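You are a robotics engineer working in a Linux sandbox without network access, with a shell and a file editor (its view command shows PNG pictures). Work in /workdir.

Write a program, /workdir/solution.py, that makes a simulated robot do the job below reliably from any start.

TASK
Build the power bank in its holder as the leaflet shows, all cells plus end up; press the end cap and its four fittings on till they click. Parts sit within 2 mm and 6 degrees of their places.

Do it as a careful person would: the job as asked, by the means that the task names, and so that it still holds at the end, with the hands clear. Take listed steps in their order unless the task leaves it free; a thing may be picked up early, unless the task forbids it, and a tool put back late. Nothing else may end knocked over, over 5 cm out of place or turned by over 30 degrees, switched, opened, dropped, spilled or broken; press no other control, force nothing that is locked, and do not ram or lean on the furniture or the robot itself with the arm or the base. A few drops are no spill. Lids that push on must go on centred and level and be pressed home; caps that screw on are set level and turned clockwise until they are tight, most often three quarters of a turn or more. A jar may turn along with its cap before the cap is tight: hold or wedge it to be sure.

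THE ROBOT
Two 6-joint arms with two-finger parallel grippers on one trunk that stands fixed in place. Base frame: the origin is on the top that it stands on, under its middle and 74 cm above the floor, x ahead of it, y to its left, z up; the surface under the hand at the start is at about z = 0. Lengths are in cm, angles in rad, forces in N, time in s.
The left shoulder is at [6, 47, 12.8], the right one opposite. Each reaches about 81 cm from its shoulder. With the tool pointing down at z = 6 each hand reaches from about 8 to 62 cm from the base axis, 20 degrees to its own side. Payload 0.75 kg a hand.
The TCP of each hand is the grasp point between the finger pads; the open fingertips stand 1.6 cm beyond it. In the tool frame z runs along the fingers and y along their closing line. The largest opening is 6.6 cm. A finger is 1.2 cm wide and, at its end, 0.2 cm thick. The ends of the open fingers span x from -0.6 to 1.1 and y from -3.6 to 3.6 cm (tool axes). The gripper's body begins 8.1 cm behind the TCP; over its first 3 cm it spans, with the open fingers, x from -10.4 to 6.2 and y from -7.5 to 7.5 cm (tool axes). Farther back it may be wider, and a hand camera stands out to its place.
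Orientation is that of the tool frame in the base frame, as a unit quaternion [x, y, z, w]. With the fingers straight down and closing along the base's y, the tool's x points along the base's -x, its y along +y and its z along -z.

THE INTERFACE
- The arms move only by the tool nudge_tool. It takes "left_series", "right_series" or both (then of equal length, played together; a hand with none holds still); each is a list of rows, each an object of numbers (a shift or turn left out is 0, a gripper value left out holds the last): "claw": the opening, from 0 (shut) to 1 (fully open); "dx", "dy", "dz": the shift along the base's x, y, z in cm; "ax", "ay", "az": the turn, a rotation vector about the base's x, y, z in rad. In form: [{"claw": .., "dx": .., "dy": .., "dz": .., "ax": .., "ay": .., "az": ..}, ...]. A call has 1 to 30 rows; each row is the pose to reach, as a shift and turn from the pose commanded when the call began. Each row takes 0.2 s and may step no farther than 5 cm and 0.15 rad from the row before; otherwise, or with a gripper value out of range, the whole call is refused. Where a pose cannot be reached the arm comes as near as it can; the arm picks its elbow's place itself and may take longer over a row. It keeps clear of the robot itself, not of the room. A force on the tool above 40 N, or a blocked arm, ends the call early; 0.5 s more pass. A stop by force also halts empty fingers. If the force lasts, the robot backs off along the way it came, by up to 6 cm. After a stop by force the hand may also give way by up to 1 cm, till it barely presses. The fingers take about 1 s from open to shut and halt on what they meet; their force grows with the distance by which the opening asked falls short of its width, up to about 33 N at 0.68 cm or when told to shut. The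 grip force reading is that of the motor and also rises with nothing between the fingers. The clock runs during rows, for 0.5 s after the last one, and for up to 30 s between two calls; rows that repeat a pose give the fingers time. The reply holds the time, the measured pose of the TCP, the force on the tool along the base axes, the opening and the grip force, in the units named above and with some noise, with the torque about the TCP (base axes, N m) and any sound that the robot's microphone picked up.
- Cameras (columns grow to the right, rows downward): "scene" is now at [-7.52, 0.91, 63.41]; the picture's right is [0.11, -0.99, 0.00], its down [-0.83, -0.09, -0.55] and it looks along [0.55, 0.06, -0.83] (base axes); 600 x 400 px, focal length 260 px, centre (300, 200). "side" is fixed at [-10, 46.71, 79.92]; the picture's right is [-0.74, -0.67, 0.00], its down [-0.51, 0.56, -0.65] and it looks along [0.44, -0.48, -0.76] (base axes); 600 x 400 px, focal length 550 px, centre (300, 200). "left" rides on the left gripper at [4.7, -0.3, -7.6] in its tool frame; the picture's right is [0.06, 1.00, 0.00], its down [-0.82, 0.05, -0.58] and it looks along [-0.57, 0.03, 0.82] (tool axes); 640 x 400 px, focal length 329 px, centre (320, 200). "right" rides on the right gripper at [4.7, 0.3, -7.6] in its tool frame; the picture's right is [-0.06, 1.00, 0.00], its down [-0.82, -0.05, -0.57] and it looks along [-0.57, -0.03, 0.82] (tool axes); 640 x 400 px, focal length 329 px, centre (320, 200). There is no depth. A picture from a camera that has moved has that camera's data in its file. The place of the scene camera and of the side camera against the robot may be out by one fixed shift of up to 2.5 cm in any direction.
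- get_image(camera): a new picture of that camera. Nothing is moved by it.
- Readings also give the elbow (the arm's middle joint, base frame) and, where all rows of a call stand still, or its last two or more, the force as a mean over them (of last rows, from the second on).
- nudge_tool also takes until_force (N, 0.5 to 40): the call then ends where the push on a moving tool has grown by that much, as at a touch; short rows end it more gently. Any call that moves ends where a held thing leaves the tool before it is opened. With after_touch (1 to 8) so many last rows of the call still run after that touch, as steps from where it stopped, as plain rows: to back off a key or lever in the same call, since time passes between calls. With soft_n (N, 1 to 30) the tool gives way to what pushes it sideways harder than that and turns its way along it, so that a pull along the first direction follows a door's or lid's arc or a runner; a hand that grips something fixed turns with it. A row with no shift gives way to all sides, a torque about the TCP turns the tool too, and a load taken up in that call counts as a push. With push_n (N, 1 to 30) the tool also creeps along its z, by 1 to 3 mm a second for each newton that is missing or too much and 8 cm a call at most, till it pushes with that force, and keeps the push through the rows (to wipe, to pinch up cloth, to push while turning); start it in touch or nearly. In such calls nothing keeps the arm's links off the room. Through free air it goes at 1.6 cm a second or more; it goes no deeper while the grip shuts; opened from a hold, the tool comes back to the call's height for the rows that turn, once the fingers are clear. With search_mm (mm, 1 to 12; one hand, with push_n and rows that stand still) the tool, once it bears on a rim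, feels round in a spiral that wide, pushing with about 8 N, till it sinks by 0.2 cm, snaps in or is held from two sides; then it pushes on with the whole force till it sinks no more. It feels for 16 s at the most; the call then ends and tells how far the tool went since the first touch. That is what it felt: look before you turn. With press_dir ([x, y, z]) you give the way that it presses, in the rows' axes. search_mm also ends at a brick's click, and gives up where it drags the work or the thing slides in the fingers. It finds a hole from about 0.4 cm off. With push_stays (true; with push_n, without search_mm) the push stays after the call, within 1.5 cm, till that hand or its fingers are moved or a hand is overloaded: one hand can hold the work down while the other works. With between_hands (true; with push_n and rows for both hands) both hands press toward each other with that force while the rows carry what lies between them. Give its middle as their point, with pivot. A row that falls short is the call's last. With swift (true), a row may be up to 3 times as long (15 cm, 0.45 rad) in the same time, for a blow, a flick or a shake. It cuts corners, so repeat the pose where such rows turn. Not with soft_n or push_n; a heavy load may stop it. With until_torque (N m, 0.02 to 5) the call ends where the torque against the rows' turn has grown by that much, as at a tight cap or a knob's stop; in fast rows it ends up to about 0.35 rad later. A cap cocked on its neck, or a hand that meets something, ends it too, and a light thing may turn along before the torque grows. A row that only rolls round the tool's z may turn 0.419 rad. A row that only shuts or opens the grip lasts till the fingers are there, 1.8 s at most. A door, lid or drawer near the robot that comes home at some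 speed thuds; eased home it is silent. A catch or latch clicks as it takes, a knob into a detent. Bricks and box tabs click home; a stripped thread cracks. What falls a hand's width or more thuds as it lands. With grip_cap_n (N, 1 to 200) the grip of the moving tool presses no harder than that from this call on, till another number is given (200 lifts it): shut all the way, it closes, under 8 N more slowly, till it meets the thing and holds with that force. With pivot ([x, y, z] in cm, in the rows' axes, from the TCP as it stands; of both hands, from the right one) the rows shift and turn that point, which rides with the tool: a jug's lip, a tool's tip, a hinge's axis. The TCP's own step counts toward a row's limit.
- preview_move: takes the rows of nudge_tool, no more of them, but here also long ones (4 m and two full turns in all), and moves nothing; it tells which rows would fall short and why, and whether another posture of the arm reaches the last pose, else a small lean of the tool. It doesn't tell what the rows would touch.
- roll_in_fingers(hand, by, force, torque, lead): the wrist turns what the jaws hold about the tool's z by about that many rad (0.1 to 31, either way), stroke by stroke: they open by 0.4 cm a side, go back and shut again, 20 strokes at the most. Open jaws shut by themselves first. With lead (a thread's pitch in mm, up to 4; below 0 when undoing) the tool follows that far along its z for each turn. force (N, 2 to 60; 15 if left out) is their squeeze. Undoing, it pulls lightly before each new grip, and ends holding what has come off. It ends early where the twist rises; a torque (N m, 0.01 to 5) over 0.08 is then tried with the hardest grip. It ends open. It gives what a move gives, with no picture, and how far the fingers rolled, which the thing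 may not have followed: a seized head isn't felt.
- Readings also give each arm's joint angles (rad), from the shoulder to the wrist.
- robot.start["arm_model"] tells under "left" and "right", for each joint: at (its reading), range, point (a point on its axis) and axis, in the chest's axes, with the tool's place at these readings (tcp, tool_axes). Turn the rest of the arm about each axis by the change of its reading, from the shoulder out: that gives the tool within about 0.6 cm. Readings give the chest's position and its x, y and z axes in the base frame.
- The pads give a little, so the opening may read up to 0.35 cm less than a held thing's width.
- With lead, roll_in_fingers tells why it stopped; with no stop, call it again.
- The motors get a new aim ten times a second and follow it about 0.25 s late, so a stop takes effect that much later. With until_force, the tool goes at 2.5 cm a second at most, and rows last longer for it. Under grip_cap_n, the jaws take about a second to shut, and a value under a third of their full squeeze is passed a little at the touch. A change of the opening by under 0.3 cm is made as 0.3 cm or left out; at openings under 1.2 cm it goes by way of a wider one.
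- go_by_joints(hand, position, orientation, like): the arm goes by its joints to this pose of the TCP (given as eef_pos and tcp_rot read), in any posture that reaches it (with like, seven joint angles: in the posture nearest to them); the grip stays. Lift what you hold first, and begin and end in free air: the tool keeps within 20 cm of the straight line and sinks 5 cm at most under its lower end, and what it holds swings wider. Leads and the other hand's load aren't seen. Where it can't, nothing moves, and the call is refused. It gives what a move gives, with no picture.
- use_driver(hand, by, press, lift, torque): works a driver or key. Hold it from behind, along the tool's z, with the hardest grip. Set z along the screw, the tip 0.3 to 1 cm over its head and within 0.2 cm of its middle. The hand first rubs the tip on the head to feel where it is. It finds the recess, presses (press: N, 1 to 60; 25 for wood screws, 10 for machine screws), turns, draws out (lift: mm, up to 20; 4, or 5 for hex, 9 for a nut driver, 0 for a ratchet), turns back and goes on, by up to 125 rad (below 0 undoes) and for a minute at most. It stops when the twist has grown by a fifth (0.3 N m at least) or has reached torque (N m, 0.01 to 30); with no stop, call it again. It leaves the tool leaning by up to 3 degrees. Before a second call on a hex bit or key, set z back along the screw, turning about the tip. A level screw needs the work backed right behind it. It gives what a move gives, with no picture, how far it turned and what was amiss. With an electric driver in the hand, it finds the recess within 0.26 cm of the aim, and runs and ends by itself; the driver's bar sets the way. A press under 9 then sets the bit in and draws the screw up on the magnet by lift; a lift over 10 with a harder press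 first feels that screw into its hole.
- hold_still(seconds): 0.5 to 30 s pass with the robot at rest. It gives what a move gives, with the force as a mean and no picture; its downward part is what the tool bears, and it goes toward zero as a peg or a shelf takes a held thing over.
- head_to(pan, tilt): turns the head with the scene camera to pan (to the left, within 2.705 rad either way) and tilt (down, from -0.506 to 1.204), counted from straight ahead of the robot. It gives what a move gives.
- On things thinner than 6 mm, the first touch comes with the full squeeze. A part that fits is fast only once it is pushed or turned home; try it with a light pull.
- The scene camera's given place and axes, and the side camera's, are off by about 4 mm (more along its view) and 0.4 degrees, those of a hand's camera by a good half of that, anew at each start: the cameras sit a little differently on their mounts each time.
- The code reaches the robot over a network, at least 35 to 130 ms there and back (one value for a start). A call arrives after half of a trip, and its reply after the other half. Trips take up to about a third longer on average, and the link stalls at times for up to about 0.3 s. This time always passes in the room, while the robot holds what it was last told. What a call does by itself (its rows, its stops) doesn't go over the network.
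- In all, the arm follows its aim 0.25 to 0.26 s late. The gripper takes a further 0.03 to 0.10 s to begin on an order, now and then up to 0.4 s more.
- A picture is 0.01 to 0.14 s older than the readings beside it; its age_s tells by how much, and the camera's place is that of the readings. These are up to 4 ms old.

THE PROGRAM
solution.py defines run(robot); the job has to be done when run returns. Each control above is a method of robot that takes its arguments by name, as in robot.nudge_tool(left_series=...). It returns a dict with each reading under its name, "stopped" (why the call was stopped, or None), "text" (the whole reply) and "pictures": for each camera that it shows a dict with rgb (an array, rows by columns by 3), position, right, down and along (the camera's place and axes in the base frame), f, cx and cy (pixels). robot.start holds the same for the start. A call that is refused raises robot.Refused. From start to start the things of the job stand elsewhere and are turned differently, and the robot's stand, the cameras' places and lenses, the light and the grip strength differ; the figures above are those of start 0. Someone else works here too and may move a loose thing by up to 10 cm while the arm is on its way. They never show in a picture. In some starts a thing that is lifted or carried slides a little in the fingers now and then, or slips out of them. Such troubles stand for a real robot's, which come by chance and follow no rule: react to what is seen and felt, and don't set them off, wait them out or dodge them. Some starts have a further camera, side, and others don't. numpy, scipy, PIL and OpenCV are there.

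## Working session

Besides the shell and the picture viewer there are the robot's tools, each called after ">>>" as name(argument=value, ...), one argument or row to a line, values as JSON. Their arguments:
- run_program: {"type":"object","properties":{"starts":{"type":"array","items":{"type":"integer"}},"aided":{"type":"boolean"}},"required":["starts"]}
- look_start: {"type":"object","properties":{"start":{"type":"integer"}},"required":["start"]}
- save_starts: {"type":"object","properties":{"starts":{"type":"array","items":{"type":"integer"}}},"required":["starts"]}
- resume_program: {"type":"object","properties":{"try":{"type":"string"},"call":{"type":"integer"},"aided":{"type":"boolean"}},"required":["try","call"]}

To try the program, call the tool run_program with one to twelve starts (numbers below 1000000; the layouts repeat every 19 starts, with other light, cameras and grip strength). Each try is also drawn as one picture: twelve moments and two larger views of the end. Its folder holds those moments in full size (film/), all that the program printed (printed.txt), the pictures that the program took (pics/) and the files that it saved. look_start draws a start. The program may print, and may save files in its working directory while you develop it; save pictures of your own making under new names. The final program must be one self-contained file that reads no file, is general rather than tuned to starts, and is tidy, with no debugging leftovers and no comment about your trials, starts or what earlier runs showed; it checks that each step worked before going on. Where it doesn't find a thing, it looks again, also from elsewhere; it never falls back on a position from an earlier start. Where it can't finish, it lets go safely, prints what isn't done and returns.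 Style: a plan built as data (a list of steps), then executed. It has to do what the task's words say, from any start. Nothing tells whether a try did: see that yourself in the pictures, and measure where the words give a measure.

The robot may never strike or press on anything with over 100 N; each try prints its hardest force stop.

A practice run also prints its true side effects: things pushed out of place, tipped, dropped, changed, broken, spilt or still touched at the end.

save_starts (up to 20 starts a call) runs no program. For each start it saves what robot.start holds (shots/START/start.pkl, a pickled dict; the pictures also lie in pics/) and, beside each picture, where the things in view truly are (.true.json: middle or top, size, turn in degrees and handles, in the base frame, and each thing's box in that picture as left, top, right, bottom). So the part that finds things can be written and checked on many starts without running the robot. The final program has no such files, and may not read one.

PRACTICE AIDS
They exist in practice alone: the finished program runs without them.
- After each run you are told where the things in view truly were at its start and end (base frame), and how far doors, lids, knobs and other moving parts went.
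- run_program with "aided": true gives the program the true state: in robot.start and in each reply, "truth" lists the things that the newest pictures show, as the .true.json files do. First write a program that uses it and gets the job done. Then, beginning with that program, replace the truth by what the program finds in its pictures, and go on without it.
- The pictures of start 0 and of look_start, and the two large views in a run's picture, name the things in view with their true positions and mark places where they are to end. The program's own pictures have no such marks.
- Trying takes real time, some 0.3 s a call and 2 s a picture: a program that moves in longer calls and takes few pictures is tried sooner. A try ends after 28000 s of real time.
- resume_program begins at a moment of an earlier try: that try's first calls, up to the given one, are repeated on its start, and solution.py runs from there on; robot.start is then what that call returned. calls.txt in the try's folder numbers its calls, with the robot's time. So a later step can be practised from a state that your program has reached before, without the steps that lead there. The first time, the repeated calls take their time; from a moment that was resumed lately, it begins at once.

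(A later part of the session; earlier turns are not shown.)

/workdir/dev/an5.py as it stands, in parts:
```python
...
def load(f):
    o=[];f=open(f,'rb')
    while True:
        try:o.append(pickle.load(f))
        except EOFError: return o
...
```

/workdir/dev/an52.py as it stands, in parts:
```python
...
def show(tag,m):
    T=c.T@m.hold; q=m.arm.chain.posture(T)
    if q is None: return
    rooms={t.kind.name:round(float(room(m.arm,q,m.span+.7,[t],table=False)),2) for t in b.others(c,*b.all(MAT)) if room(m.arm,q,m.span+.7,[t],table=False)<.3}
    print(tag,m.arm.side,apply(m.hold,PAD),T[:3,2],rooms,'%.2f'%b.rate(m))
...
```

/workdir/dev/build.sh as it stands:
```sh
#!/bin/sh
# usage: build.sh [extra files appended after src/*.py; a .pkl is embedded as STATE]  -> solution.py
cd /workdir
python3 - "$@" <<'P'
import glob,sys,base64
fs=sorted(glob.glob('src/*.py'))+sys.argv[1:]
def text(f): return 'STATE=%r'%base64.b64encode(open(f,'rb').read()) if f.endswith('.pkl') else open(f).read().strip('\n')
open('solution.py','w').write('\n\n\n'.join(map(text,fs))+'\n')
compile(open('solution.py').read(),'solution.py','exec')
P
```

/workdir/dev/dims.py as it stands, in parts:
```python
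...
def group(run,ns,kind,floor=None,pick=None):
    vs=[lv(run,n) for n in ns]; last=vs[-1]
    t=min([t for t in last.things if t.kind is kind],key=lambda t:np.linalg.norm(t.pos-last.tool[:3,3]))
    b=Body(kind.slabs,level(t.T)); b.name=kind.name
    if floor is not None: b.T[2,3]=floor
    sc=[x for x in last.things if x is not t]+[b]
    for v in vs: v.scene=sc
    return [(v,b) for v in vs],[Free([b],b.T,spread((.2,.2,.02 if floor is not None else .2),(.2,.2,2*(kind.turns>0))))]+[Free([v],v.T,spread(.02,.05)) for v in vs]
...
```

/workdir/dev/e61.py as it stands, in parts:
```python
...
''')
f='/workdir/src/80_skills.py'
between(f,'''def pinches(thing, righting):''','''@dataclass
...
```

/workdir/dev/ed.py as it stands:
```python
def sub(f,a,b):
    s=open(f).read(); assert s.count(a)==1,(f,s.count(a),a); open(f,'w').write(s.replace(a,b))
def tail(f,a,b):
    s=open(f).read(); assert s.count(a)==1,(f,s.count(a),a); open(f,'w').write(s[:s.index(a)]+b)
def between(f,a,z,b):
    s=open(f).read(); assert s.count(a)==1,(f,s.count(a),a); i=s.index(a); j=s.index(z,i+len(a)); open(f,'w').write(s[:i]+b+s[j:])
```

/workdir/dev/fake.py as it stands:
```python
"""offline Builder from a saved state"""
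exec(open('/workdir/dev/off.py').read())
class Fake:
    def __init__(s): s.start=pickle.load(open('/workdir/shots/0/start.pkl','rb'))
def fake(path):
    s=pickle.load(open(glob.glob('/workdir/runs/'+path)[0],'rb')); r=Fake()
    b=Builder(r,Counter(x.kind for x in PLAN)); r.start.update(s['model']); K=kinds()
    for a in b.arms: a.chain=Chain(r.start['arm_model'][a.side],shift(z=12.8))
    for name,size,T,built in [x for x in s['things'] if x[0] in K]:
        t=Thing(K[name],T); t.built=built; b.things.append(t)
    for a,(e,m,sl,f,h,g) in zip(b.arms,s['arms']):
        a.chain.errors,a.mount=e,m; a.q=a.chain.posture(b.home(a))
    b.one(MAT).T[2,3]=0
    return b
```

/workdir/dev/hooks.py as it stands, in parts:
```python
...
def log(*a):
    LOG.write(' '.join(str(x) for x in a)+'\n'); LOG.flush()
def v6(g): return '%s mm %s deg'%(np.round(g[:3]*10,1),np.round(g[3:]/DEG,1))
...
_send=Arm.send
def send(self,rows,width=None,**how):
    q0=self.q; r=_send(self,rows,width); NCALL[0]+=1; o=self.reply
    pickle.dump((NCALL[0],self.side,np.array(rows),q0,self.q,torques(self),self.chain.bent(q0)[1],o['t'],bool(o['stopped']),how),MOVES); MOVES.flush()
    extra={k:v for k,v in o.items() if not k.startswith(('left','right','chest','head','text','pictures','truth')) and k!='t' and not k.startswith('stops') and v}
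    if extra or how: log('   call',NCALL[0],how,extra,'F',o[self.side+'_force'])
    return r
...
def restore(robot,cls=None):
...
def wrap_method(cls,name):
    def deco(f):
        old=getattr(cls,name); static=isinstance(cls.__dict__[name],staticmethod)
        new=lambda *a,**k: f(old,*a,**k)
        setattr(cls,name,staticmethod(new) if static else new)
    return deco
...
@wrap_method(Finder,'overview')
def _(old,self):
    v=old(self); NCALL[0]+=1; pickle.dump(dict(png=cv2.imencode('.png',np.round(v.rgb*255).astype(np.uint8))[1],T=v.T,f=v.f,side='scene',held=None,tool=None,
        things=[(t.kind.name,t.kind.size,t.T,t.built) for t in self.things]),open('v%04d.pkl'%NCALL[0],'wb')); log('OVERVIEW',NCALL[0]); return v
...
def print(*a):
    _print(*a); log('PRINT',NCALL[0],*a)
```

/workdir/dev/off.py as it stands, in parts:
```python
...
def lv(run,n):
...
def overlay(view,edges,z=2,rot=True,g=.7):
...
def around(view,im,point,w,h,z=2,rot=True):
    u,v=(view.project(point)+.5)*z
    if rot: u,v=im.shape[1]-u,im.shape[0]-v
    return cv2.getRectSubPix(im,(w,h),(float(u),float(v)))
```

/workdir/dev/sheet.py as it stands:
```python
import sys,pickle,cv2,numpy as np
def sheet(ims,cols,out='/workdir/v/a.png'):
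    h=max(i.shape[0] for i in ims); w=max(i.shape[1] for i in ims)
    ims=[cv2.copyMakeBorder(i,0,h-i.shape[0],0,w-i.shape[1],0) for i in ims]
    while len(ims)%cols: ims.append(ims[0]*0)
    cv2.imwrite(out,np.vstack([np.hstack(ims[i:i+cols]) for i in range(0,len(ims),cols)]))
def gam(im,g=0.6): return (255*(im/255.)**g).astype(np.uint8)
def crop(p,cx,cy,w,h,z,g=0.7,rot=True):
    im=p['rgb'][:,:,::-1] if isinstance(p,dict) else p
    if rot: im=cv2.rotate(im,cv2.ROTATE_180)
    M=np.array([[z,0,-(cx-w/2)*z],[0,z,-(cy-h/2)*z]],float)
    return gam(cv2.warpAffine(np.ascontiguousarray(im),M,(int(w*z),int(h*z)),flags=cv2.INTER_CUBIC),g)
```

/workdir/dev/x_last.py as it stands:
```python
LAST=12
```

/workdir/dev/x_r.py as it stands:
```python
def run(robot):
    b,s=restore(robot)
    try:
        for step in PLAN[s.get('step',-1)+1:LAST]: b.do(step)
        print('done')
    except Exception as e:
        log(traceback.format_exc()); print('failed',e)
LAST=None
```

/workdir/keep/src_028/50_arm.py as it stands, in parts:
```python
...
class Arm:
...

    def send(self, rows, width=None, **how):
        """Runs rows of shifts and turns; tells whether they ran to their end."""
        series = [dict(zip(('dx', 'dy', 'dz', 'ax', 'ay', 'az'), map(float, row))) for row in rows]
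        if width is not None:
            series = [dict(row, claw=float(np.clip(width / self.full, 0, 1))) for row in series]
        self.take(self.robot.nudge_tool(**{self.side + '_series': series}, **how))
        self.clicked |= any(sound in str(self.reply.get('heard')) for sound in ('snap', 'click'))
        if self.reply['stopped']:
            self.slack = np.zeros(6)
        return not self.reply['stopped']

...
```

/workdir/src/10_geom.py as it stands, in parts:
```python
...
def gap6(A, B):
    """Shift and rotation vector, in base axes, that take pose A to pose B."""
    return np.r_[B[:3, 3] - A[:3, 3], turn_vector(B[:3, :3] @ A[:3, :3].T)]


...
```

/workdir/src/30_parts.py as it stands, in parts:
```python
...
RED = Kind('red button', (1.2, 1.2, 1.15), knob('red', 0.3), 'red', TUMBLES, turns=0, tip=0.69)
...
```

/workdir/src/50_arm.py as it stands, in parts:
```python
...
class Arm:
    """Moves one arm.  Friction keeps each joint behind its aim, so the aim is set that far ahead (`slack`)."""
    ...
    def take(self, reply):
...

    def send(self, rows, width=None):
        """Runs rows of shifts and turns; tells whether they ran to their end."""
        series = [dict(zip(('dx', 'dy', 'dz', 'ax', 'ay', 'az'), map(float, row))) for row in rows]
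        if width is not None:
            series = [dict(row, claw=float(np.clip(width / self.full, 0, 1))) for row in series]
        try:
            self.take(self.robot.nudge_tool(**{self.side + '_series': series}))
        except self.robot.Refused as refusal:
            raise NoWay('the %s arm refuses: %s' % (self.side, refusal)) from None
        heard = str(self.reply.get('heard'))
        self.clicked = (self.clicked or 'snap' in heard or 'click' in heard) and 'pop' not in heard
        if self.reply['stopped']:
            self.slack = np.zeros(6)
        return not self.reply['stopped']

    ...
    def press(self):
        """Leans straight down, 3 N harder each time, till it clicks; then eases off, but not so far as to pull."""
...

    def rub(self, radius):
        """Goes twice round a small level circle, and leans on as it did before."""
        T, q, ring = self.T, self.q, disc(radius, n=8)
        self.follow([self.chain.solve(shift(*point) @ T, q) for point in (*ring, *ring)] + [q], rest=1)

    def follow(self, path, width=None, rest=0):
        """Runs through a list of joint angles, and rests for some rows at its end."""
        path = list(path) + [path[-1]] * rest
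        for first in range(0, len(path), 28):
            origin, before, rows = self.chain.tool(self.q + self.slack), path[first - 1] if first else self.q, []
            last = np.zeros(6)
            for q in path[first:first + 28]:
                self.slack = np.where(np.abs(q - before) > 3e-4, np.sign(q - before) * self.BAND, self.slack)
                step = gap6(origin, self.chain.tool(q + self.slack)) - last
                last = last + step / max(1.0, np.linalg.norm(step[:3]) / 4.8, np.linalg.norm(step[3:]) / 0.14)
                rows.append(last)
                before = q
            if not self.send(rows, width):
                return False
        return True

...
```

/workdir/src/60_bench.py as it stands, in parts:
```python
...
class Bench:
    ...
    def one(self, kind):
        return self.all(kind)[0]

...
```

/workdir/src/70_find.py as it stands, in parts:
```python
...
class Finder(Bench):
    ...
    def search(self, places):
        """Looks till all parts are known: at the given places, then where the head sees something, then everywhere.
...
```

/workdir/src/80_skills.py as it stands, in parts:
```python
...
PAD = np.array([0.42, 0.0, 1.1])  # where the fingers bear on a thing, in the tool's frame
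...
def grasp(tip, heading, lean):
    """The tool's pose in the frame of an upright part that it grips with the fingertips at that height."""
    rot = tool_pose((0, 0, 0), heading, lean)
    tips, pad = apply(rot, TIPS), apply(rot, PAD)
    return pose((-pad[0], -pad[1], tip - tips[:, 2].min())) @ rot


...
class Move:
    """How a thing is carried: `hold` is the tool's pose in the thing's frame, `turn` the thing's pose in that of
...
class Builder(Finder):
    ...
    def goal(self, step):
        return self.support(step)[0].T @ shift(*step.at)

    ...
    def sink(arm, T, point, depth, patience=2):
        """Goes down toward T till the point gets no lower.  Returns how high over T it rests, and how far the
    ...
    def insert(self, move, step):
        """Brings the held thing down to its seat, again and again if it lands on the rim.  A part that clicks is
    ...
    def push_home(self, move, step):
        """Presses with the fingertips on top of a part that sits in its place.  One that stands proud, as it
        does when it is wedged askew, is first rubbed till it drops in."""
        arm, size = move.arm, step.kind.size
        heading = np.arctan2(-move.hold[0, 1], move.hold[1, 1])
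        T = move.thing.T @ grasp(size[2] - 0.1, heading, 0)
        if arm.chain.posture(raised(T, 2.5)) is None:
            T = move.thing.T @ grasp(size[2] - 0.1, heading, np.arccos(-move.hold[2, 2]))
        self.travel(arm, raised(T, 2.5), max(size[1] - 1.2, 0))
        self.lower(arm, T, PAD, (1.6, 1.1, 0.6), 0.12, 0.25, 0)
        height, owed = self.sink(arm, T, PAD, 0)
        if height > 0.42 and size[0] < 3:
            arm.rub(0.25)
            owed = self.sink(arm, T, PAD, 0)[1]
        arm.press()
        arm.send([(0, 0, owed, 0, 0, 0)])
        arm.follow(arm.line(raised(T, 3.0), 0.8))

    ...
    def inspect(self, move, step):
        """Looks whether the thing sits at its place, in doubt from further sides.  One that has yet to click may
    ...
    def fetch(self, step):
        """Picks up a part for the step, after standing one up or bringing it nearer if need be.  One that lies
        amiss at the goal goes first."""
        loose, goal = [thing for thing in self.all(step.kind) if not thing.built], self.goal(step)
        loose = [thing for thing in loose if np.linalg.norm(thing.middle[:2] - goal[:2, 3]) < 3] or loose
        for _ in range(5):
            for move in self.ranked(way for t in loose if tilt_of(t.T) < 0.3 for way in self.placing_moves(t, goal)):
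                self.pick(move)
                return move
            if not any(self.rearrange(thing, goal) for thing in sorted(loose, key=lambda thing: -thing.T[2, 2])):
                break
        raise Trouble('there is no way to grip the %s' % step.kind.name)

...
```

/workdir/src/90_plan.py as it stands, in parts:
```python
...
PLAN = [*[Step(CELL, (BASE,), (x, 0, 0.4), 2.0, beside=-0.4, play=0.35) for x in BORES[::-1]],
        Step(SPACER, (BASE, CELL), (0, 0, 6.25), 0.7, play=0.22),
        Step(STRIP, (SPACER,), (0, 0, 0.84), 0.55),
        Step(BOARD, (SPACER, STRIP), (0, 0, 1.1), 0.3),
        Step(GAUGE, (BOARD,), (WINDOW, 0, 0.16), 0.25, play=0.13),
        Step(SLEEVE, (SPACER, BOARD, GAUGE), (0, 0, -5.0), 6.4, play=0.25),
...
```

```bash
cd /workdir && nproc && (for k in 0 1 2 3; do timeout 500 python dev/dry.py $((k*10)) $((k*10+10)) 0.25 > /tmp/dry$k.txt 2>&1 & done; wait); cat /tmp/dry?.txt | cut -c1-110 | awk '{print $1,$2,$3,$4,$5,$6,$7,$8,$9}' | grep -c " ok"; cat /tmp/dry?.txt | grep -v " ok" | cut -c1-400
```

```text
2
39
30 L11 21s FAIL 9 too many tries have failed [(array([55.3,  7.8,  0.3]), 0, array([0., 0.]))] | cell(21,15 t90)>l(14,12 t0); there is no way to grip the gauge x8
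```

```bash
cd /workdir && cat > dev/x_push.py <<'E'
def run(robot):
    b,s=restore(robot); NCALL[0]=818
    step=PLAN[12]; arm=b.arms[1]; thing=b.one(RED); goal=b.goal(step)
    away=0.0 if goal[:3,0]@(goal[:3,3]-arm.chain.shoulder)>0 else np.pi
    move=Move(arm,thing,grasp(RED.tip,away,0),np.eye(4),1.2); thing.T=goal; b.move=move
    try:
        b.inspect(move,step)
        for _ in range(6):
            if not arm.clicked:
                b.push_home(move,step); b.inspect(move,step)
        print('done',arm.clicked)
    except Exception as e:
        log(traceback.format_exc()); print('failed',e)
@wrap_method(Arm,'rub')
def _(old,self,r):
    T=self.T; old(self,r); log('  RUB',NCALL[0],v6(gap6(T,self.T)),self.force)
E
dev/build.sh dev/hooks.py dev/x_push.py runs/052_start164/s11.pkl && echo built && sed -n '814,822p' runs/052_start164/calls.txt | cut -c1-100
```

```text
built
814 1001.5 s nudge_tool
815 1003.2 s nudge_tool
816 1003.3 s get_image
817 1005.1 s nudge_tool
818 1005.1 s get_image
819 1007.6 s nudge_tool
820 1008.8 s nudge_tool
821 1010.0 s nudge_tool
822 1011.0 s nudge_tool
```

>>> resume_program(
  try="runs/052_start164",
  call=818,
)

```text
start 164: the program ran to its end; ended at 1040 s after 32 calls; force stops 0; side effects: none; picture: runs/053_start164/film.png
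truly, at the start (base frame, cm): purple cell middle [15.6, 12.4, 3.3], turned -88.0 degrees; purple cell middle [26.6, 16.0, 3.9], turned -90.0 degrees; purple cell middle [22.8, 6.0, 3.6], turned 177.0 degrees; purple cell middle [37.3, 36.4, 0.9], turned 179.0 degrees; purple cell middle [32.0, 16.0, 3.9], turned -90.0 degrees; purple cell middle [32.0, 11.8, 3.9], turned -90.0 degrees; orange cell spacer middle [39.8, 23.5, 1.0], turned -88.0 degrees; contact strip middle [45.8, 23.5, 1.1], turned -92.0 degrees; green charge board middle [39.8, 7.5, 1.4], turned -88.0 degrees; charge gauge middle [45.8, 7.5, 1.3], turned -90.0 degrees; blue aluminium sleeve middle [46.6, -15.9, 3.8], turned 116.0 degrees; white end cap middle [37.8, -21.5, 1.5], turned -90.0 degrees; rubber port cover middle [23.3, -3.9, 0.9], turned 108.0 degrees; rubber port cover middle [24.2, -20.6, 0.9], turned -74.0 degrees; red power button middle [9.7, -1.4, 0.6], turned -27.0 degrees; yellow torch lens middle [23.6, -9.0, 0.9], turned 0.0 degrees
truly, at the end (base frame, cm): purple cell middle [30.3, 1.6, 4.7], turned -80.0 degrees; purple cell middle [30.3, -0.5, 4.7], turned -112.0 degrees; purple cell middle [30.3, -6.6, 4.7], turned -175.0 degrees; purple cell middle [30.3, 3.6, 4.7], turned -48.0 degrees; purple cell middle [30.3, -4.6, 4.7], turned -113.0 degrees; purple cell middle [30.3, -2.5, 4.7], turned -112.0 degrees; orange cell spacer middle [30.3, -1.4, 8.0], turned -90.0 degrees; contact strip middle [30.3, -1.5, 8.3], turned -90.0 degrees; green charge board middle [30.4, -1.5, 8.9], turned -90.0 degrees; charge gauge middle [30.4, -2.3, 8.9], turned -89.0 degrees; blue aluminium sleeve middle [30.3, -1.4, 6.0], turned 91.0 degrees; white end cap middle [30.3, -1.4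, 9.9], turned -89.0 degrees; rubber port cover middle [23.3, -3.9, 0.9], turned 108.0 degrees; rubber port cover middle [24.2, -20.6, 0.9], turned -74.0 degrees; red power button middle [30.3, -4.8, 10.8], turned 45.0 degrees; yellow torch lens middle [23.6, -9.0, 0.9], turned 0.0 degrees
failed the red button does not sit right
```

```bash
cd /workdir && grep -v "stops so far" runs/053_start164/log.txt | cut -c1-190; cat dev/show.py dev/raw.py; ls runs/053_start164
```

```text
  locate 820 red button agree 0.90 moved [-0.6 -0.2  0.1] mm [-0. -0. -0.] deg at [30.77 -4.31  9.95] tilt 0.1
  locate 822 red button agree 0.90 moved [0.2 0.1 0.4] mm [-0. -0. -0.] deg at [30.79 -4.3   9.99] tilt 0.1
  locate 822 red button agree 0.76 moved [-1.3 -0.4  1.4] mm [0.5 0.1 0. ] deg at [30.66 -4.33 10.13] tilt 0.5
  locate 822 end cap agree 0.98 moved [ 0. -0.  0.] mm [-0.  0.  0.] deg at [30.7  -1.    9.52] tilt 0.1
RESULT red button True [ 0.3 -1.3  1.4] mm [-0.1  0.5 -0. ] deg
 PUSHHOME 822
   creep 824 T z 14.10 err [1.8 2.5 2.1] mm [ 0.7 -0.6  0. ] deg F [2.3, 4.5, 7.3]
   creep 825 T z 13.60 err [ 0.3  1.  -0.2] mm [0.1 0.  0.3] deg F [1.3, 3.7, 5.7]
   creep 826   z 13.10 err [ 0.2 -0.4  0.2] mm [-0.1  0.   0.3] deg F [4.0, 8.4, 9.4]
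   creep 827   z 12.92 err [ 0.4 -0.1  1.8] mm [ 0.  -0.1  0.3] deg F [8.4, 12.5, 15.5]
   creep 828   z 12.90 err [0.5 0.1 2. ] mm [ 0.3 -0.1  0.3] deg F [7.7, 11.2, 15.8]
  SINK 828 from [ 0.2 -0.4  6.2] mm [-0.1  0.   0.3] deg rests 0.60 owed 0.38 now [0.5 0.1 6. ] mm [ 0.3 -0.1  0.3] deg
  RUB 829 [-1.4 -1.4 -0.1] mm [0.1 0.1 0.1] deg [-8.2, -14.3, -0.9]
   creep 830   z 12.89 err [-0.6 -0.7  2. ] mm [ 0.3 -0.1  0.3] deg F [-8.5, -16.3, -0.4]
   creep 831   z 12.89 err [0.  0.3 1.8] mm [ 0.4 -0.1  0.3] deg F [-8.5, -14.4, 3.5]
  SINK 831 from [-0.9 -1.4  5.9] mm [ 0.3 -0.1  0.4] deg rests 0.57 owed 0.38 now [0.  0.3 5.7] mm [ 0.4 -0.1  0.3] deg
  PRESS 7 steps, clicked False [ 0.3  0.1 -0. ] mm [-0.2  0.2 -0. ] deg
  locate 843 red button agree 0.90 moved [-0.   0.3 -0.3] mm [-0. -0. -0.] deg at [30.79 -4.27  9.96] tilt 0.1
  locate 845 red button agree 0.90 moved [0.2 0.2 0.2] mm [-0. -0. -0.] deg at [30.81 -4.25  9.98] tilt 0.1
  locate 845 red button agree 0.82 moved [-1.9  0.2  0.9] mm [ 0.4 -0.2  0. ] deg at [30.62 -4.23 10.07] tilt 0.5
  locate 845 end cap agree 0.98 moved [-0. -0. -0.] mm [-0.  -0.   0.1] deg at [30.72 -0.95  9.51] tilt 0.1
  locate 847 red button agree 0.89 moved [-0.   0.   0.1] mm [ 0. -0.  0.] deg at [30.81 -4.25  9.99] tilt 0.1
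  locate 847 red button agree 0.85 moved [-1.9  0.   1.3] mm [0.6 0.  0. ] deg at [30.62 -4.24 10.13] tilt 0.5
  locate 847 end cap agree 0.97 moved [ 0.1 -0.  -0. ] mm [-0.  -0.  -0.1] deg at [30.72 -0.95  9.52] tilt 0.1
  locate 849 red button agree 0.88 moved [ 0.1 -0.  -0.4] mm [-0. -0. -0.] deg at [30.82 -4.25  9.96] tilt 0.1
  locate 849 red button agree 0.77 moved [-1.9  0.1  1.4] mm [ 1.4 -0.8 -0. ] deg at [30.63 -4.25 10.09] tilt 1.6
  locate 849 end cap agree 0.96 moved [-0.  0. -0.] mm [-0. -0.  0.] deg at [30.73 -0.95  9.48] tilt 0.1
RESULT red button False [-0.1 -1.9  1.4] mm [ 0.9  1.4 -0. ] deg
Traceback (most recent call last):
  File "solution.py", line 2267, in run
    b.push_home(move,step); b.inspect(move,step)
                            ~~~~~~~~~^^^^^^^^^^^
  File "solution.py", line 2182, in <lambda>
    new=lambda *a,**k: f(old,*a,**k)
                       ~^^^^^^^^^^^^
  File "solution.py", line 2229, in _
    try: old(self,m,step); ok=True
         ~~~^^^^^^^^^^^^^
  File "solution.py", line 1992, in inspect
    raise Trouble('the %s does not sit right' % thing.kind.name)
<run_path>.Trouble: the red button does not sit right

PRINT 849 failed the red button does not sit right
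import cv2,glob,sys,numpy as np
run=sys.argv[1]; fs=sorted(glob.glob('/workdir/runs/%s*/o*.jpg'%run))
if len(sys.argv)>2: fs=[f for f in fs if str(int(f[-8:-4])) in sys.argv[2:]]
ims=[cv2.resize(cv2.imread(f),None,fx=.6,fy=.6,interpolation=cv2.INTER_AREA) for f in fs[:6]]
for im,f in zip(ims,fs): cv2.putText(im,f[-8:-4],(5,20),0,.7,(0,0,255),2)
if len(ims)%2: ims.append(ims[0]*0)
cv2.imwrite('/workdir/v/show.jpg',np.vstack([np.hstack(ims[i:i+2]) for i in range(0,len(ims),2)]))
exec(open('/workdir/dev/off.py').read())
ims=[overlay(lv(sys.argv[1],int(n)),[],z=1) for n in sys.argv[2:]]
for im,n in zip(ims,sys.argv[2:]): cv2.putText(im,n,(5,20),0,.7,(0,0,255),2)
if len(ims)%2: ims.append(ims[0]*0)
cv2.imwrite('/workdir/v/show.jpg',np.vstack([np.hstack(ims[i:i+2]) for i in range(0,len(ims),2)]),[1,92])
calls.txt
film
film.png
log.txt
moves.pkl
o0820.jpg
o0822.jpg
o0843.jpg
o0845.jpg
o0847.jpg
o0849.jpg
pics
printed.txt
solution.py
v0820.pkl
v0822.pkl
v0843.pkl
v0845.pkl
v0847.pkl
v0849.pkl
```

```bash
cd /workdir && cat > dev/zoom.py <<'E'
exec(open('/workdir/dev/off.py').read())
# zoom.py run kindname n...
ims=[]
for n in sys.argv[3:]:
    v=lv(sys.argv[1],int(n)); t=[t for t in v.things if sys.argv[2] in t.kind.name][0]
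    im=around(v,overlay(v,[],z=4),t.middle,400,340,z=4); cv2.putText(im,n,(5,20),0,.7,(0,0,255),2); ims.append(im)
while len(ims)%3: ims.append(ims[0]*0)
cv2.imwrite('/workdir/v/show.jpg',np.vstack([np.hstack(ims[i:i+3]) for i in range(0,len(ims),3)]),[1,92])
E
python dev/zoom.py 053 red 820 822 843 845 847 849
```

```text
(no output)
```

View /workdir/v/show.jpg

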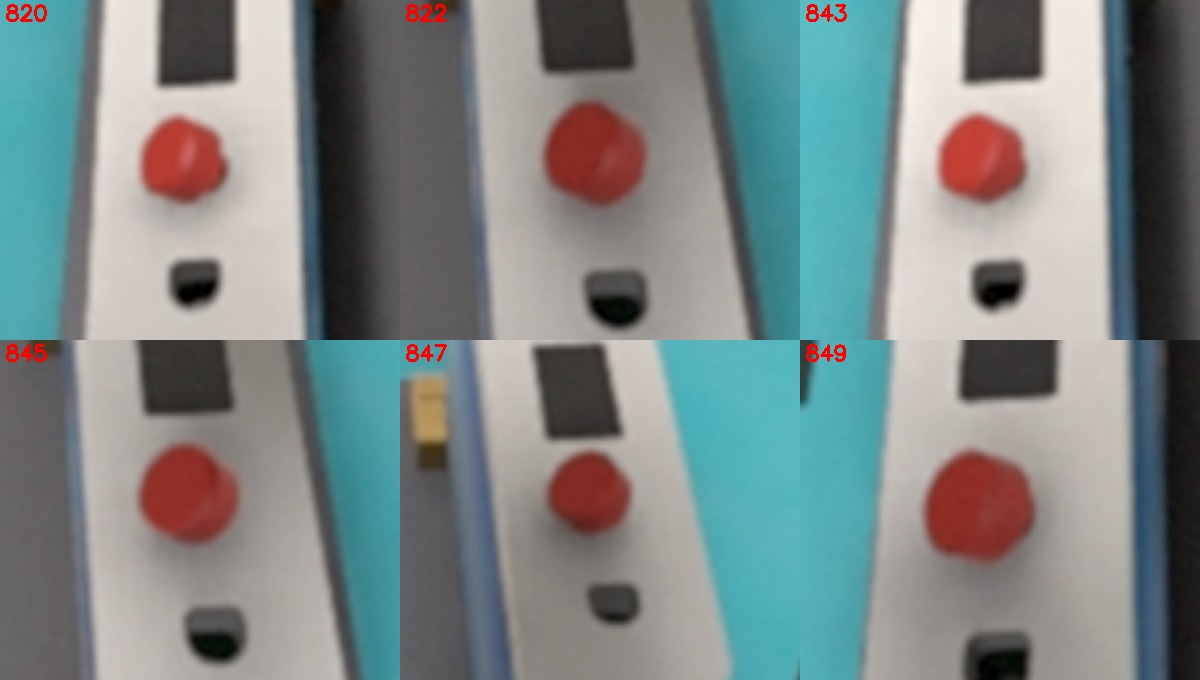

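```bash
cd /workdir && cat > /tmp/st.py <<'E'
import re,glob,sys
rows=[];P=[]
for d in sorted(glob.glob('runs/03[3-9]_*')+glob.glob('runs/05[12]_*')):
    try: L=open(d+'/log.txt').read()
    except: continue
    for part in re.split(r'(?=^STEP )',L,flags=re.M):
        h=part.split('\n')[0]
        if h.startswith('STEP') and re.search('red|yellow|port',h):
            push=False;t=None
            for l in part.split('\n'):
                if 'tips in part' in l: t=float(re.findall(r'[-\d.]+',l)[0]); push=False
                if 'SINK' in l: r=float(re.search(r'rests (\S+)',l).group(1))
                if 'PUSHHOME' in l: push=True
                if 'PRESS' in l: (P if push else rows).append((r,t,h.split()[2],'True' in l,re.search(r'(\d+) steps',l).group(1),l[l.index('['):l.index('mm')],d[5:]))
for r in sorted(rows)[-28:]: print(r)
print(len(rows),sum(r[3] for r in rows),[r for r in rows if not r[3]])
print('push',len(P),sum(r[3] for r in P)); 
for r in sorted(P)[-12:]: print(r)
E
python /tmp/st.py
```

```text
(0.13, 0.76, 'port', True, '1', '[-0.2 -0.2 -1.3] ', '038_start139')
(0.14, 0.59, 'yellow', True, '1', '[-0.2 -0.3 -1.4] ', '038_start139')
(0.14, 0.63, 'port', True, '4', '[-0.8 -1.3 -1.1] ', '051_start151')
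(0.14, 0.66, 'yellow', True, '7', '[-1.8  1.9 -2.9] ', '051_start153')
(0.14, 0.71, 'port', True, '5', '[-0.9 -0.6 -1.1] ', '037_start130')
(0.14, 0.72, 'port', True, '4', '[-1.6 -1.4 -0.9] ', '038_start135')
(0.14, 0.73, 'port', True, '4', '[-1.2 -0.6 -1.3] ', '051_start158')
(0.16, 0.62, 'port', True, '3', '[-0.6  1.1 -1.3] ', '038_start136')
(0.16, 0.63, 'port', True, '2', '[-0.4 -0.7 -0.9] ', '038_start137')
(0.16, 0.76, 'yellow', True, '1', '[-0.3 -0.5 -1.1] ', '051_start151')
(0.17, 0.59, 'port', True, '4', '[-1.3 -1.3 -1.1] ', '039_start144')
(0.18, 0.63, 'port', True, '2', '[-1.1 -0.9 -0.8] ', '039_start146')
(0.19, 0.76, 'port', True, '4', '[-1.4  1.  -1.5] ', '037_start128')
(0.19, 0.78, 'yellow', True, '1', '[-0.2 -0.1 -1.1] ', '037_start130')
(0.2, 0.64, 'yellow', True, '3', '[-1.2 -0.6 -0.8] ', '037_start129')
(0.2, 0.66, 'yellow', True, '2', '[-0.7 -0.3 -1.1] ', '038_start138')
(0.21, 0.81, 'port', True, '6', '[-0.9 -1.3 -2.7] ', '037_start131')
(0.22, 0.68, 'port', True, '3', '[-0.9  0.7 -1.3] ', '037_start134')
(0.24, 0.62, 'yellow', False, '8', '[-0.1 -1.6 -4.5] ', '039_start150')
(0.25, 0.61, 'red', False, '5', '[-1.2  0.2 -3.2] ', '037_start128')
(0.25, 0.91, 'red', False, '6', '[-2.3 -0.7 -1.4] ', '052_start164')
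(0.31, 0.62, 'port', True, '5', '[-0.8  0.2 -1.7] ', '039_start149')
(0.32, 0.8, 'port', True, '5', '[-1.7 -1.  -2.2] ', '038_start142')
(0.34, 0.66, 'yellow', True, '3', '[-1.5 -1.3 -3.9] ', '051_start157')
(0.34, 0.67, 'port', True, '5', '[-0.2  0.6 -4.7] ', '037_start131')
(0.35, 0.62, 'port', True, '4', '[-1.3 -1.1 -0.7] ', '039_start146')
(0.4, 0.78, 'yellow', True, '1', '[-0.6 -0.1 -3.9] ', '039_start149')
(0.41, 0.65, 'yellow', True, '3', '[-0.4 -0.7 -5. ] ', '052_start161')
137 132 [(0.25, 0.61, 'red', False, '5', '[-1.2  0.2 -3.2] ', '037_start128'), (0.02, 0.64, 'yellow', False, '7', '[ 1.  -0.3 -1.6] ', '037_start131'), (0.24, 0.62, 'yellow', False, '8', '[-0.1 -1.6 -4.5] ', '039_start150'), (-0.06, 0.57, 'red', False, '5', '[-0.  -0.2  0. ] ', '051_start152'), (0.25, 0.91, 'red', False, '6', '[-2.3 -0.7 -1.4] ', '052_start164')]
push 15 11
(0.14, 0.57, 'red', True, '1', '[0. 0. 0.] ', '051_start152')
(0.15, 0.61, 'red', True, '1', '[0. 0. 0.] ', '037_start128')
(0.17, 0.64, 'yellow', True, '1', '[ 0.2 -0.6 -0.8] ', '037_start131')
(0.22, 0.64, 'port', True, '2', '[-0.8 -0.7 -0.8] ', '038_start136')
(0.22, 0.65, 'port', True, '1', '[-0.4 -0.4 -0.9] ', '038_start138')
(0.24, 0.59, 'port', True, '2', '[-1.   0.6 -1. ] ', '037_start133')
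(0.28, 0.63, 'port', True, '3', '[-0.5 -0.2 -0.8] ', '038_start140')
(0.31, 0.54, 'port', True, '5', '[-1.6  1.5 -1.1] ', '051_start152')
(0.6, 0.91, 'red', False, '4', '[-0.6 -0.2 -0.1] ', '052_start164')
(0.6, 0.91, 'red', False, '5', '[-1.  -0.3 -0.2] ', '052_start164')
(0.61, 0.62, 'yellow', False, '4', '[-2.7 -1.3 -3.8] ', '039_start150')
(0.64, 0.91, 'red', False, '5', '[-1.1 -0.2 -0.1] ', '052_start164')
```

```bash
cd /workdir && cp dev/x_push.py dev/x_pushA.py && cat >> dev/x_pushA.py <<'E'
def rub(self,r):
    T=self.T
    o=self.robot.nudge_tool(**{self.side+'_series':[{'dx':0.}]*2},push_n=15,search_mm=5,press_dir=[0,0,-1]); self.take(o); NCALL[0]+=1
    self.slack=np.zeros(6)
    log('  RUB',v6(gap6(T,self.T)),self.force,o['text'][:600],o.get('heard'))
Arm.rub=rub
E
dev/build.sh dev/hooks.py dev/x_pushA.py runs/052_start164/s11.pkl && echo built
```

```text
built
```

>>> resume_program(
  try="runs/052_start164",
  call=818,
)

```text
start 164: the program ran to its end; ended at 1143 s after 132 calls; force stops 1, the hardest at 40 N; side effects: none; picture: runs/054_start164/film.png
truly, at the start (base frame, cm): purple cell middle [15.6, 12.4, 3.3], turned -88.0 degrees; purple cell middle [26.6, 16.0, 3.9], turned -90.0 degrees; purple cell middle [22.8, 6.0, 3.6], turned 177.0 degrees; purple cell middle [37.3, 36.4, 0.9], turned 179.0 degrees; purple cell middle [32.0, 16.0, 3.9], turned -90.0 degrees; purple cell middle [32.0, 11.8, 3.9], turned -90.0 degrees; orange cell spacer middle [39.8, 23.5, 1.0], turned -88.0 degrees; contact strip middle [45.8, 23.5, 1.1], turned -92.0 degrees; green charge board middle [39.8, 7.5, 1.4], turned -88.0 degrees; charge gauge middle [45.8, 7.5, 1.3], turned -90.0 degrees; blue aluminium sleeve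 middle [46.6, -15.9, 3.8], turned 116.0 degrees; white end cap middle [37.8, -21.5, 1.5], turned -90.0 degrees; rubber port cover middle [23.3, -3.9, 0.9], turned 108.0 degrees; rubber port cover middle [24.2, -20.6, 0.9], turned -74.0 degrees; red power button middle [9.7, -1.4, 0.6], turned -27.0 degrees; yellow torch lens middle [23.6, -9.0, 0.9], turned 0.0 degrees
truly, at the end (base frame, cm): green charge board middle [30.4, -1.4, 8.9], turned -89.0 degrees; blue aluminium sleeve middle [30.4, -1.4, 6.0], turned 91.0 degrees; white end cap middle [30.4, -1.4, 9.9], turned -89.0 degrees; rubber port cover middle [23.3, -3.9, 0.9], turned 108.0 degrees; rubber port cover middle [24.2, -20.6, 0.9], turned -74.0 degrees; red power button middle [30.4, -4.7, 10.5], turned 39.0 degrees; yellow torch lens middle [23.6, -9.0, 0.9], turned 0.0 degrees; power bank base middle [30.4, -1.4, 2.3], turned -90.0 degrees; steel bank holder middle [30.4, -1.4, 1.3], turned -90.0 degrees; teal parts mat middle [35.8, -1.5, 0.5], turned -90.0 degrees; white cell rack middle [29.0, 16.4, 1.1], turned -90.0 degrees; power bank leaflet middle [62.4, -4.0, 13.3], turned -91.0 degrees
done False
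```

```bash
cd /workdir && grep -v "stops so far\|locate" runs/054_start164/log.txt | cut -c1-900
```

```text
RESULT red button True [ 0.  -1.3  1.1] mm [ 0.   0.7 -0.1] deg
 PUSHHOME 822
   creep 824 T z 14.06 err [2.3 1.5 1.6] mm [ 0.4 -0.6 -0.3] deg F [2.9, 2.7, 6.5]
   creep 825 T z 13.56 err [ 0.3  0.8 -1.2] mm [0.  0.1 0. ] deg F [0.4, -0.1, 2.9]
   creep 826   z 13.06 err [-0.5 -0.1  1.6] mm [-0.4  0.2  0.4] deg F [1.0, 3.8, 6.7]
   creep 827   z 13.02 err [ 0.1 -0.4  0.6] mm [-0.2  0.2  0.2] deg F [8.0, 13.1, 16.5]
   creep 828   z 12.88 err [ 0.3 -0.2  2. ] mm [-0.1  0.1  0.2] deg F [4.6, 7.3, 15.1]
   creep 829   z 12.88 err [0.4 0.  2. ] mm [0.1 0.  0.2] deg F [7.1, 10.6, 18.2]
  SINK 829 from [-0.5 -0.1  7.6] mm [-0.4  0.2  0.4] deg rests 0.62 owed 0.46 now [0.4 0.  6.2] mm [0.1 0.  0.2] deg
  RUB [ 2.  -4.9 -4.6] mm [1.1 0.1 0.4] deg [-4.4, -7.1, -2.2] t: 1025.0
left_eef_pos: [23.19, 41.75, 25.23]
left_tcp_rot: [-0.008, 1.0, 0.008, 0.018]
left_force: [-0.7, 0.6, -0.4]
left_mean force: [0.12, 0.0, -0.01]
left_moment: [0.01, -0.01, 0.01]
left_width: 6.57
left_grip_force: 0.1
left_joint angles: [0.328, -0.609, 0.0, 2.033, -0.028, 1.688, 0.339]
left_elbow: [-5.63, 50.99, 40.8]
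right_eef_pos: [30.65, -5.2, 12.61]
right_tcp_rot: [-0.684, 0.729, 0.018, -0.007]
right_force: [-4.4, -7.1, -2.2]
right_mean force: [1.26, 2.68, 14.5]
right_moment: [0.31, -0.31, -0.08]
right_width: 0.0
right_grip_force: 24.2
right_joint angles: [1.023, 0.471, 0.0, 1.243,  snap
   creep 831   z 12.41 err [ 2.5 -4.   1.9] mm [ 1.2 -0.   0.6] deg F [-9.2, -17.6, 1.0]
   creep 832   z 12.40 err [ 3.  -2.7  1.9] mm [ 1.2 -0.2  0.4] deg F [-7.8, -18.1, 4.5]
  SINK 832 from [ 2.3 -4.7  1.5] mm [1.2 0.2 0.6] deg rests 0.13 owed 0.38 now [ 3.  -2.7  1.3] mm [ 1.2 -0.2  0.4] deg
  PRESS 5 steps, clicked False [0.8 2.2 0.3] mm [ 0.3 -0.5  0. ] deg
RESULT red button True [-0.  -0.1 -0.5] mm [-0.2  0.3  0.1] deg
 PUSHHOME 844
   creep 846 T z 14.08 err [1.4 3.5 0.8] mm [ 0.8 -0.4  0.2] deg F [2.1, 4.6, 6.1]
   creep 847 T z 13.58 err [ 2.  -0.1 -0.5] mm [-0.1 -0.1 -0.1] deg F [-0.1, -0.1, 3.0]
   creep 848   z 13.08 err [-0.1 -0.4  0.1] mm [-0.3 -0.1  0.1] deg F [2.5, 6.0, 5.4]
   creep 849   z 12.88 err [-0.2 -0.3  0.3] mm [-0.2 -0.1  0.1] deg F [2.2, 1.4, 4.4]
   creep 850   z 12.71 err [-0.6 -0.4 -0.8] mm [-0.2 -0.1  0.1] deg F [3.2, 5.4, 6.6]
   creep 851   z 12.43 err [-0.5 -0.3  1.7] mm [-0.2 -0.1  0.1] deg F [0.1, -0.3, 5.9]
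   creep 852   z 12.40 err [-0.1 -0.3  1.9] mm [-0.1 -0.2  0.2] deg F [2.0, 4.3, 12.0]
  SINK 852 from [-0.1 -0.4  6.1] mm [-0.3 -0.1  0.1] deg rests 0.12 owed 0.36 now [-0.1 -0.3  1.2] mm [-0.1 -0.2  0.2] deg
  PRESS 5 steps, clicked False [ 0.1 -0.2 -0.2] mm [ 0.2 -0.   0. ] deg
RESULT red button True [-0.1  0.  -0.6] mm [0.1 0.4 0. ] deg
 PUSHHOME 864
   creep 866 T z 14.07 err [0.5 1.7 1.7] mm [ 0.5  0.1 -0.2] deg F [2.1, 4.7, 7.3]
   creep 867 T z 13.57 err [ 1.3  0.1 -0.4] mm [ 0.  -0.2  0. ] deg F [3.0, 4.4, 6.2]
   creep 868   z 13.07 err [ 0.8 -0.3  0.5] mm [-0.  -0.3  0.1] deg F [3.1, 4.2, 6.0]
   creep 869   z 12.93 err [ 0.3 -0.4 -0.2] mm [-0.2 -0.3  0.1] deg F [3.5, 3.5, 6.2]
   creep 870   z 12.71 err [-0.1  0.3 -0. ] mm [-0.  -0.3  0.3] deg F [2.6, 3.7, 6.2]
   creep 871   z 12.51 err [0.1 0.3 0.9] mm [-0.2 -0.3  0.4] deg F [4.8, 8.4, 11.8]
   creep 872   z 12.40 err [0.3 0.4 1.9] mm [ 0.1 -0.5  0.5] deg F [6.9, 12.0, 16.5]
   creep 873   z 12.39 err [0.4 0.4 2. ] mm [ 0.2 -0.5  0.5] deg F [5.9, 10.2, 18.0]
  SINK 873 from [ 0.8 -0.3  6.5] mm [-0.  -0.3  0.1] deg rests 0.11 owed 0.48 now [0.4 0.4 1.1] mm [ 0.2 -0.5  0.5] deg
  PRESS 5 steps, clicked False [-0.5 -0.1  0.1] mm [ 0.3 -0.2  0. ] deg
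RESULT red button True [-0.2  0.  -0.5] mm [0.1 0.3 0. ] deg
 PUSHHOME 885
   creep 887 T z 14.09 err [0.4 3.2 2. ] mm [ 0.7 -0.1 -0.1] deg F [1.7, 5.3, 6.9]
   creep 888 T z 13.59 err [ 1.4 -0.8 -1.3] mm [-0.1 -0.2 -0.5] deg F [5.8, 9.5, 5.1]
   creep 889   z 13.09 err [ 0.6 -0.6  0.7] mm [-0.1 -0.2 -0. ] deg F [5.8, 7.7, 6.0]
   creep 890   z 12.96 err [ 0.7 -0.1 -0.2] mm [-0.  -0.3  0.1] deg F [4.7, 7.0, 5.0]
   creep 891   z 12.75 err [ 0.3 -0.5  0.6] mm [-0.  -0.3  0.1] deg F [1.5, 2.9, 4.5]
   creep 892   z 12.61 err [0.5 0.3 0.7] mm [ 0.1 -0.5  0.1] deg F [4.5, 5.4, 5.6]
   creep 893   z 12.48 err [0.7 0.5 1.2] mm [ 0.2 -0.5  0.1] deg F [9.2, 13.5, 13.7]
   creep 894   z 12.40 err [0.7 0.6 1.9] mm [ 0.4 -0.6  0.1] deg F [8.5, 11.6, 15.9]
   creep 895   z 12.39 err [0.5 0.5 2. ] mm [ 0.7 -0.7  0.2] deg F [9.6, 14.7, 16.3]
  SINK 895 from [ 0.6 -0.6  6.7] mm [-0.1 -0.2 -0. ] deg rests 0.10 owed 0.51 now [0.5 0.5 1. ] mm [ 0.7 -0.7  0.2] deg
  PRESS 6 steps, clicked False [-1.  -0.3  0.3] mm [ 0.1 -0.4 -0.2] deg
RESULT red button True [ 0.  -0.1 -0.6] mm [0.1 0.3 0. ] deg
 PUSHHOME 908
   creep 910 T z 14.09 err [1.2 1.6 2.2] mm [ 0.4 -0.2  0.1] deg F [2.7, 4.2, 6.4]
   creep 911   z 13.59 err [ 0.2 -0.5 -0.6] mm [-0.   0.   0.3] deg F [4.8, 7.2, 5.6]
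   creep 912   z 13.09 err [-0.2  0.1  0.2] mm [ 0.1 -0.1  0.3] deg F [3.5, 6.1, 6.8]
   creep 913   z 12.90 err [-0.   0.5  0.4] mm [ 0.1 -0.3  0.4] deg F [1.5, 4.6, 5.8]
   creep 914   z 12.74 err [ 0.4 -0.4 -0.4] mm [ 0.1 -0.3  0.4] deg F [3.1, 6.0, 6.1]
   creep 915   z 12.50 err [ 0.9 -0.5  0.9] mm [ 0.2 -0.4  0.4] deg F [8.0, 10.9, 12.6]
   creep 916   z 12.39 err [ 1.  -0.4  1.9] mm [ 0.4 -0.5  0.4] deg F [8.2, 11.1, 15.2]
   creep 917   z 12.39 err [ 0.9 -0.2  2. ] mm [ 0.6 -0.6  0.4] deg F [8.1, 11.6, 17.5]
  SINK 917 from [-0.2  0.1  6.2] mm [ 0.1 -0.1  0.3] deg rests 0.10 owed 0.48 now [ 0.9 -0.2  1. ] mm [ 0.6 -0.6  0.4] deg
  PRESS 4 steps, clicked False [-0.3  0.1  0. ] mm [ 0.  -0.2 -0.2] deg
RESULT red button True [-0.1 -0.1 -0.6] mm [0.  0.4 0. ] deg
 PUSHHOME 928
   creep 930 T z 14.08 err [1.  1.9 1.5] mm [ 0.5 -0.2  0.3] deg F [2.9, 4.1, 6.8]
   creep 931 T z 13.58 err [ 0.9 -0.2  0. ] mm [-0.2 -0.2 -0.5] deg F [2.3, 3.9, 6.6]
   creep 932   z 13.08 err [ 0.7 -0.9  0.4] mm [-0.2 -0.2 -0.4] deg F [3.3, 4.5, 5.7]
   creep 933   z 12.93 err [ 0.3 -0.1 -1.6] mm [-0.4 -0.2 -0.4] deg F [3.9, 4.1, 6.4]
   creep 934   z 12.57 err [-0.5  0.6  0.9] mm [-0.2 -0.3 -0.3] deg F [1.8, 2.3, 5.7]
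   creep 935   z 12.46 err [0.1 0.9 1.2] mm [-0.1 -0.4 -0.1] deg F [8.0, 13.1, 15.6]
   creep 936   z 12.38 err [0.4 0.9 2. ] mm [ 0.1 -0.5 -0.1] deg F [7.1, 12.5, 16.7]
   creep 937   z 12.38 err [0.5 0.8 2. ] mm [ 0.3 -0.8 -0.1] deg F [8.0, 14.5, 17.2]
  SINK 937 from [ 0.7 -0.9  6.4] mm [-0.2 -0.2 -0.4] deg rests 0.10 owed 0.52 now [0.5 0.8 1. ] mm [ 0.3 -0.8 -0.1] deg
   call 943 {} {'stopped': 'stopped in row 1 (right hand): the force on the tool passed its limit at 40 N (the readings are from after the stop); the commanded pose is now the measured one', 'stopped in row 1 (right hand)': 'the force on the tool passed its limit at 40 N (the readings are from after the stop); the commanded pose is now the measured one'} F [-5.6, -7.2, -2.5]
  PRESS 5 steps, clicked False [-0.8 -1.2  0.3] mm [0.2 0.2 0.6] deg
RESULT red button True [-0.1 -0.1 -0.8] mm [-0.2  0.3 -0.2] deg
PRINT 949 done False
```

```bash
cd /workdir && cat > /tmp/e.py <<'E'
import sys; sys.path.insert(0,'dev')
from ed import *
S='src/80_skills.py'
sub(S,'''            arm.rub(0.25)
            owed = self.sink(arm, T, PAD, 0)[1]
        arm.press()
        arm.send([(0, 0, owed, 0, 0, 0)])
''','''            arm.rub()
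        else:
            arm.press()
            arm.send([(0, 0, owed, 0, 0, 0)])
''')
sub(S,'''                for _ in range(6):
                    if step.click''','''                for _ in range(5):
                    if step.click''')
A='src/50_arm.py'
between(A,'    def rub(self, radius):','    def follow(','''    def rub(self):
        """Pushes down and feels round in a spiral, till what is under the fingertips sinks."""
        self.send(np.zeros((2, 6)), push_n=15, search_mm=5, press_dir=[0, 0, -1])
        self.slack = np.zeros(6)

''')
sub(A,'def send(self, rows, width=None):','def send(self, rows, width=None, **how):')
sub(A,"nudge_tool(**{self.side + '_series': series}))","nudge_tool(**{self.side + '_series': series}, **how))")
sub('dev/hooks.py','r=_send(self,rows,width);','r=_send(self,rows,width,**how);')
sub('dev/x_push.py','''def _(old,self,r):
    T=self.T; old(self,r);''','''def _(old,self):
    T=self.T; old(self);''')
E
python /tmp/e.py && dev/build.sh dev/hooks.py dev/x_push.py runs/052_start164/s11.pkl && echo built
```

```text
built
```

>>> resume_program(
  try="runs/052_start164",
  call=818,
)

```text
start 164: the program ran to its end; ended at 1036 s after 22 calls; force stops 0; side effects: none; picture: runs/055_start164/film.png
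truly, at the start (base frame, cm): purple cell middle [15.6, 12.4, 3.3], turned -88.0 degrees; purple cell middle [26.6, 16.0, 3.9], turned -90.0 degrees; purple cell middle [22.8, 6.0, 3.6], turned 177.0 degrees; purple cell middle [37.3, 36.4, 0.9], turned 179.0 degrees; purple cell middle [32.0, 16.0, 3.9], turned -90.0 degrees; purple cell middle [32.0, 11.8, 3.9], turned -90.0 degrees; orange cell spacer middle [39.8, 23.5, 1.0], turned -88.0 degrees; contact strip middle [45.8, 23.5, 1.1], turned -92.0 degrees; green charge board middle [39.8, 7.5, 1.4], turned -88.0 degrees; charge gauge middle [45.8, 7.5, 1.3], turned -90.0 degrees; blue aluminium sleeve middle [46.6, -15.9, 3.8], turned 116.0 degrees; white end cap middle [37.8, -21.5, 1.5], turned -90.0 degrees; rubber port cover middle [23.3, -3.9, 0.9], turned 108.0 degrees; rubber port cover middle [24.2, -20.6, 0.9], turned -74.0 degrees; red power button middle [9.7, -1.4, 0.6], turned -27.0 degrees; yellow torch lens middle [23.6, -9.0, 0.9], turned 0.0 degrees
truly, at the end (base frame, cm): green charge board middle [30.3, -1.5, 8.9], turned -90.0 degrees; blue aluminium sleeve middle [30.3, -1.4, 6.0], turned 91.0 degrees; white end cap middle [30.3, -1.4, 9.9], turned -89.0 degrees; rubber port cover middle [23.3, -3.9, 0.9], turned 108.0 degrees; rubber port cover middle [24.2, -20.6, 0.9], turned -74.0 degrees; red power button middle [30.4, -4.7, 10.5], turned 42.0 degrees; yellow torch lens middle [23.6, -9.0, 0.9], turned 0.0 degrees; power bank base middle [30.3, -1.4, 2.3], turned -90.0 degrees; steel bank holder middle [30.3, -1.5, 1.3], turned -90.0 degrees; teal parts mat middle [35.8, -1.5, 0.5], turned -90.0 degrees; white cell rack middle [29.0, 16.4, 1.1], turned -90.0 degrees; power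 bank leaflet middle [62.4, -4.0, 13.3], turned -91.0 degrees
done True
```

```bash
cd /workdir && grep -v "stops so far\|locate\|creep" runs/055_start164/log.txt | cut -c1-500; dev/build.sh dev/hooks.py dev/x_r.py dev/x_last.py runs/052_start162/f481.pkl && python - <<'E'
import pickle
s=pickle.load(open('/workdir/runs/052_start162/f481.pkl','rb')); print(s['n'],s['step'])
E
grep -n "^STEP" runs/052_start162/log.txt
```

```text
RESULT red button True [ 0.3 -1.2  1.3] mm [ 0.1  0.5 -0. ] deg
 PUSHHOME 822
  SINK 833 from [ 0.1 -0.2  6.3] mm [ 0.4  0.  -0.2] deg rests 0.63 owed 0.40 now [ 0.1 -0.1  6.3] mm [ 0.9 -0.2 -0.2] deg
   call 834 {'push_n': 15, 'search_mm': 5, 'press_dir': [0, 0, -1]} {'stopped': 'stopped in row 2 (right hand): it sank and bears again, or is held from two sides; the commanded pose is now the measured one', 'the right tool went since the first touch': [-0.16, 0.11, -0.46], 'heard': 'snap', 'stopped in row 2 (right hand)': 'it sank and bears again, or is held from two sides; the commanded pose is now the measured one'} F [-6.3, -11.3, -4.5]
  RUB 834 [-1.7  1.2 -4.4] mm [ 1.6 -1.3 -0.1] deg [-6.3, -11.3, -4.5]
RESULT red button True [-0.  -0.1 -0.7] mm [-0.1  0.3  0. ] deg
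PRINT 839 done True
481 4
8:STEP 0 cell 43 time 72 cpu 12
129:STEP 1 cell 170 time 292 cpu 57
211:STEP 2 cell 254 time 395 cpu 62
264:STEP 3 cell 309 time 470 cpu 65
338:STEP 4 cell 387 time 595 cpu 69
420:STEP 5 cell 470 time 760 cpu 74
```

```bash
cd /workdir && echo "LAST=6" > dev/x_last.py && dev/build.sh dev/hooks.py dev/x_r.py dev/x_last.py runs/052_start162/f481.pkl && echo built
```

```text
built
```

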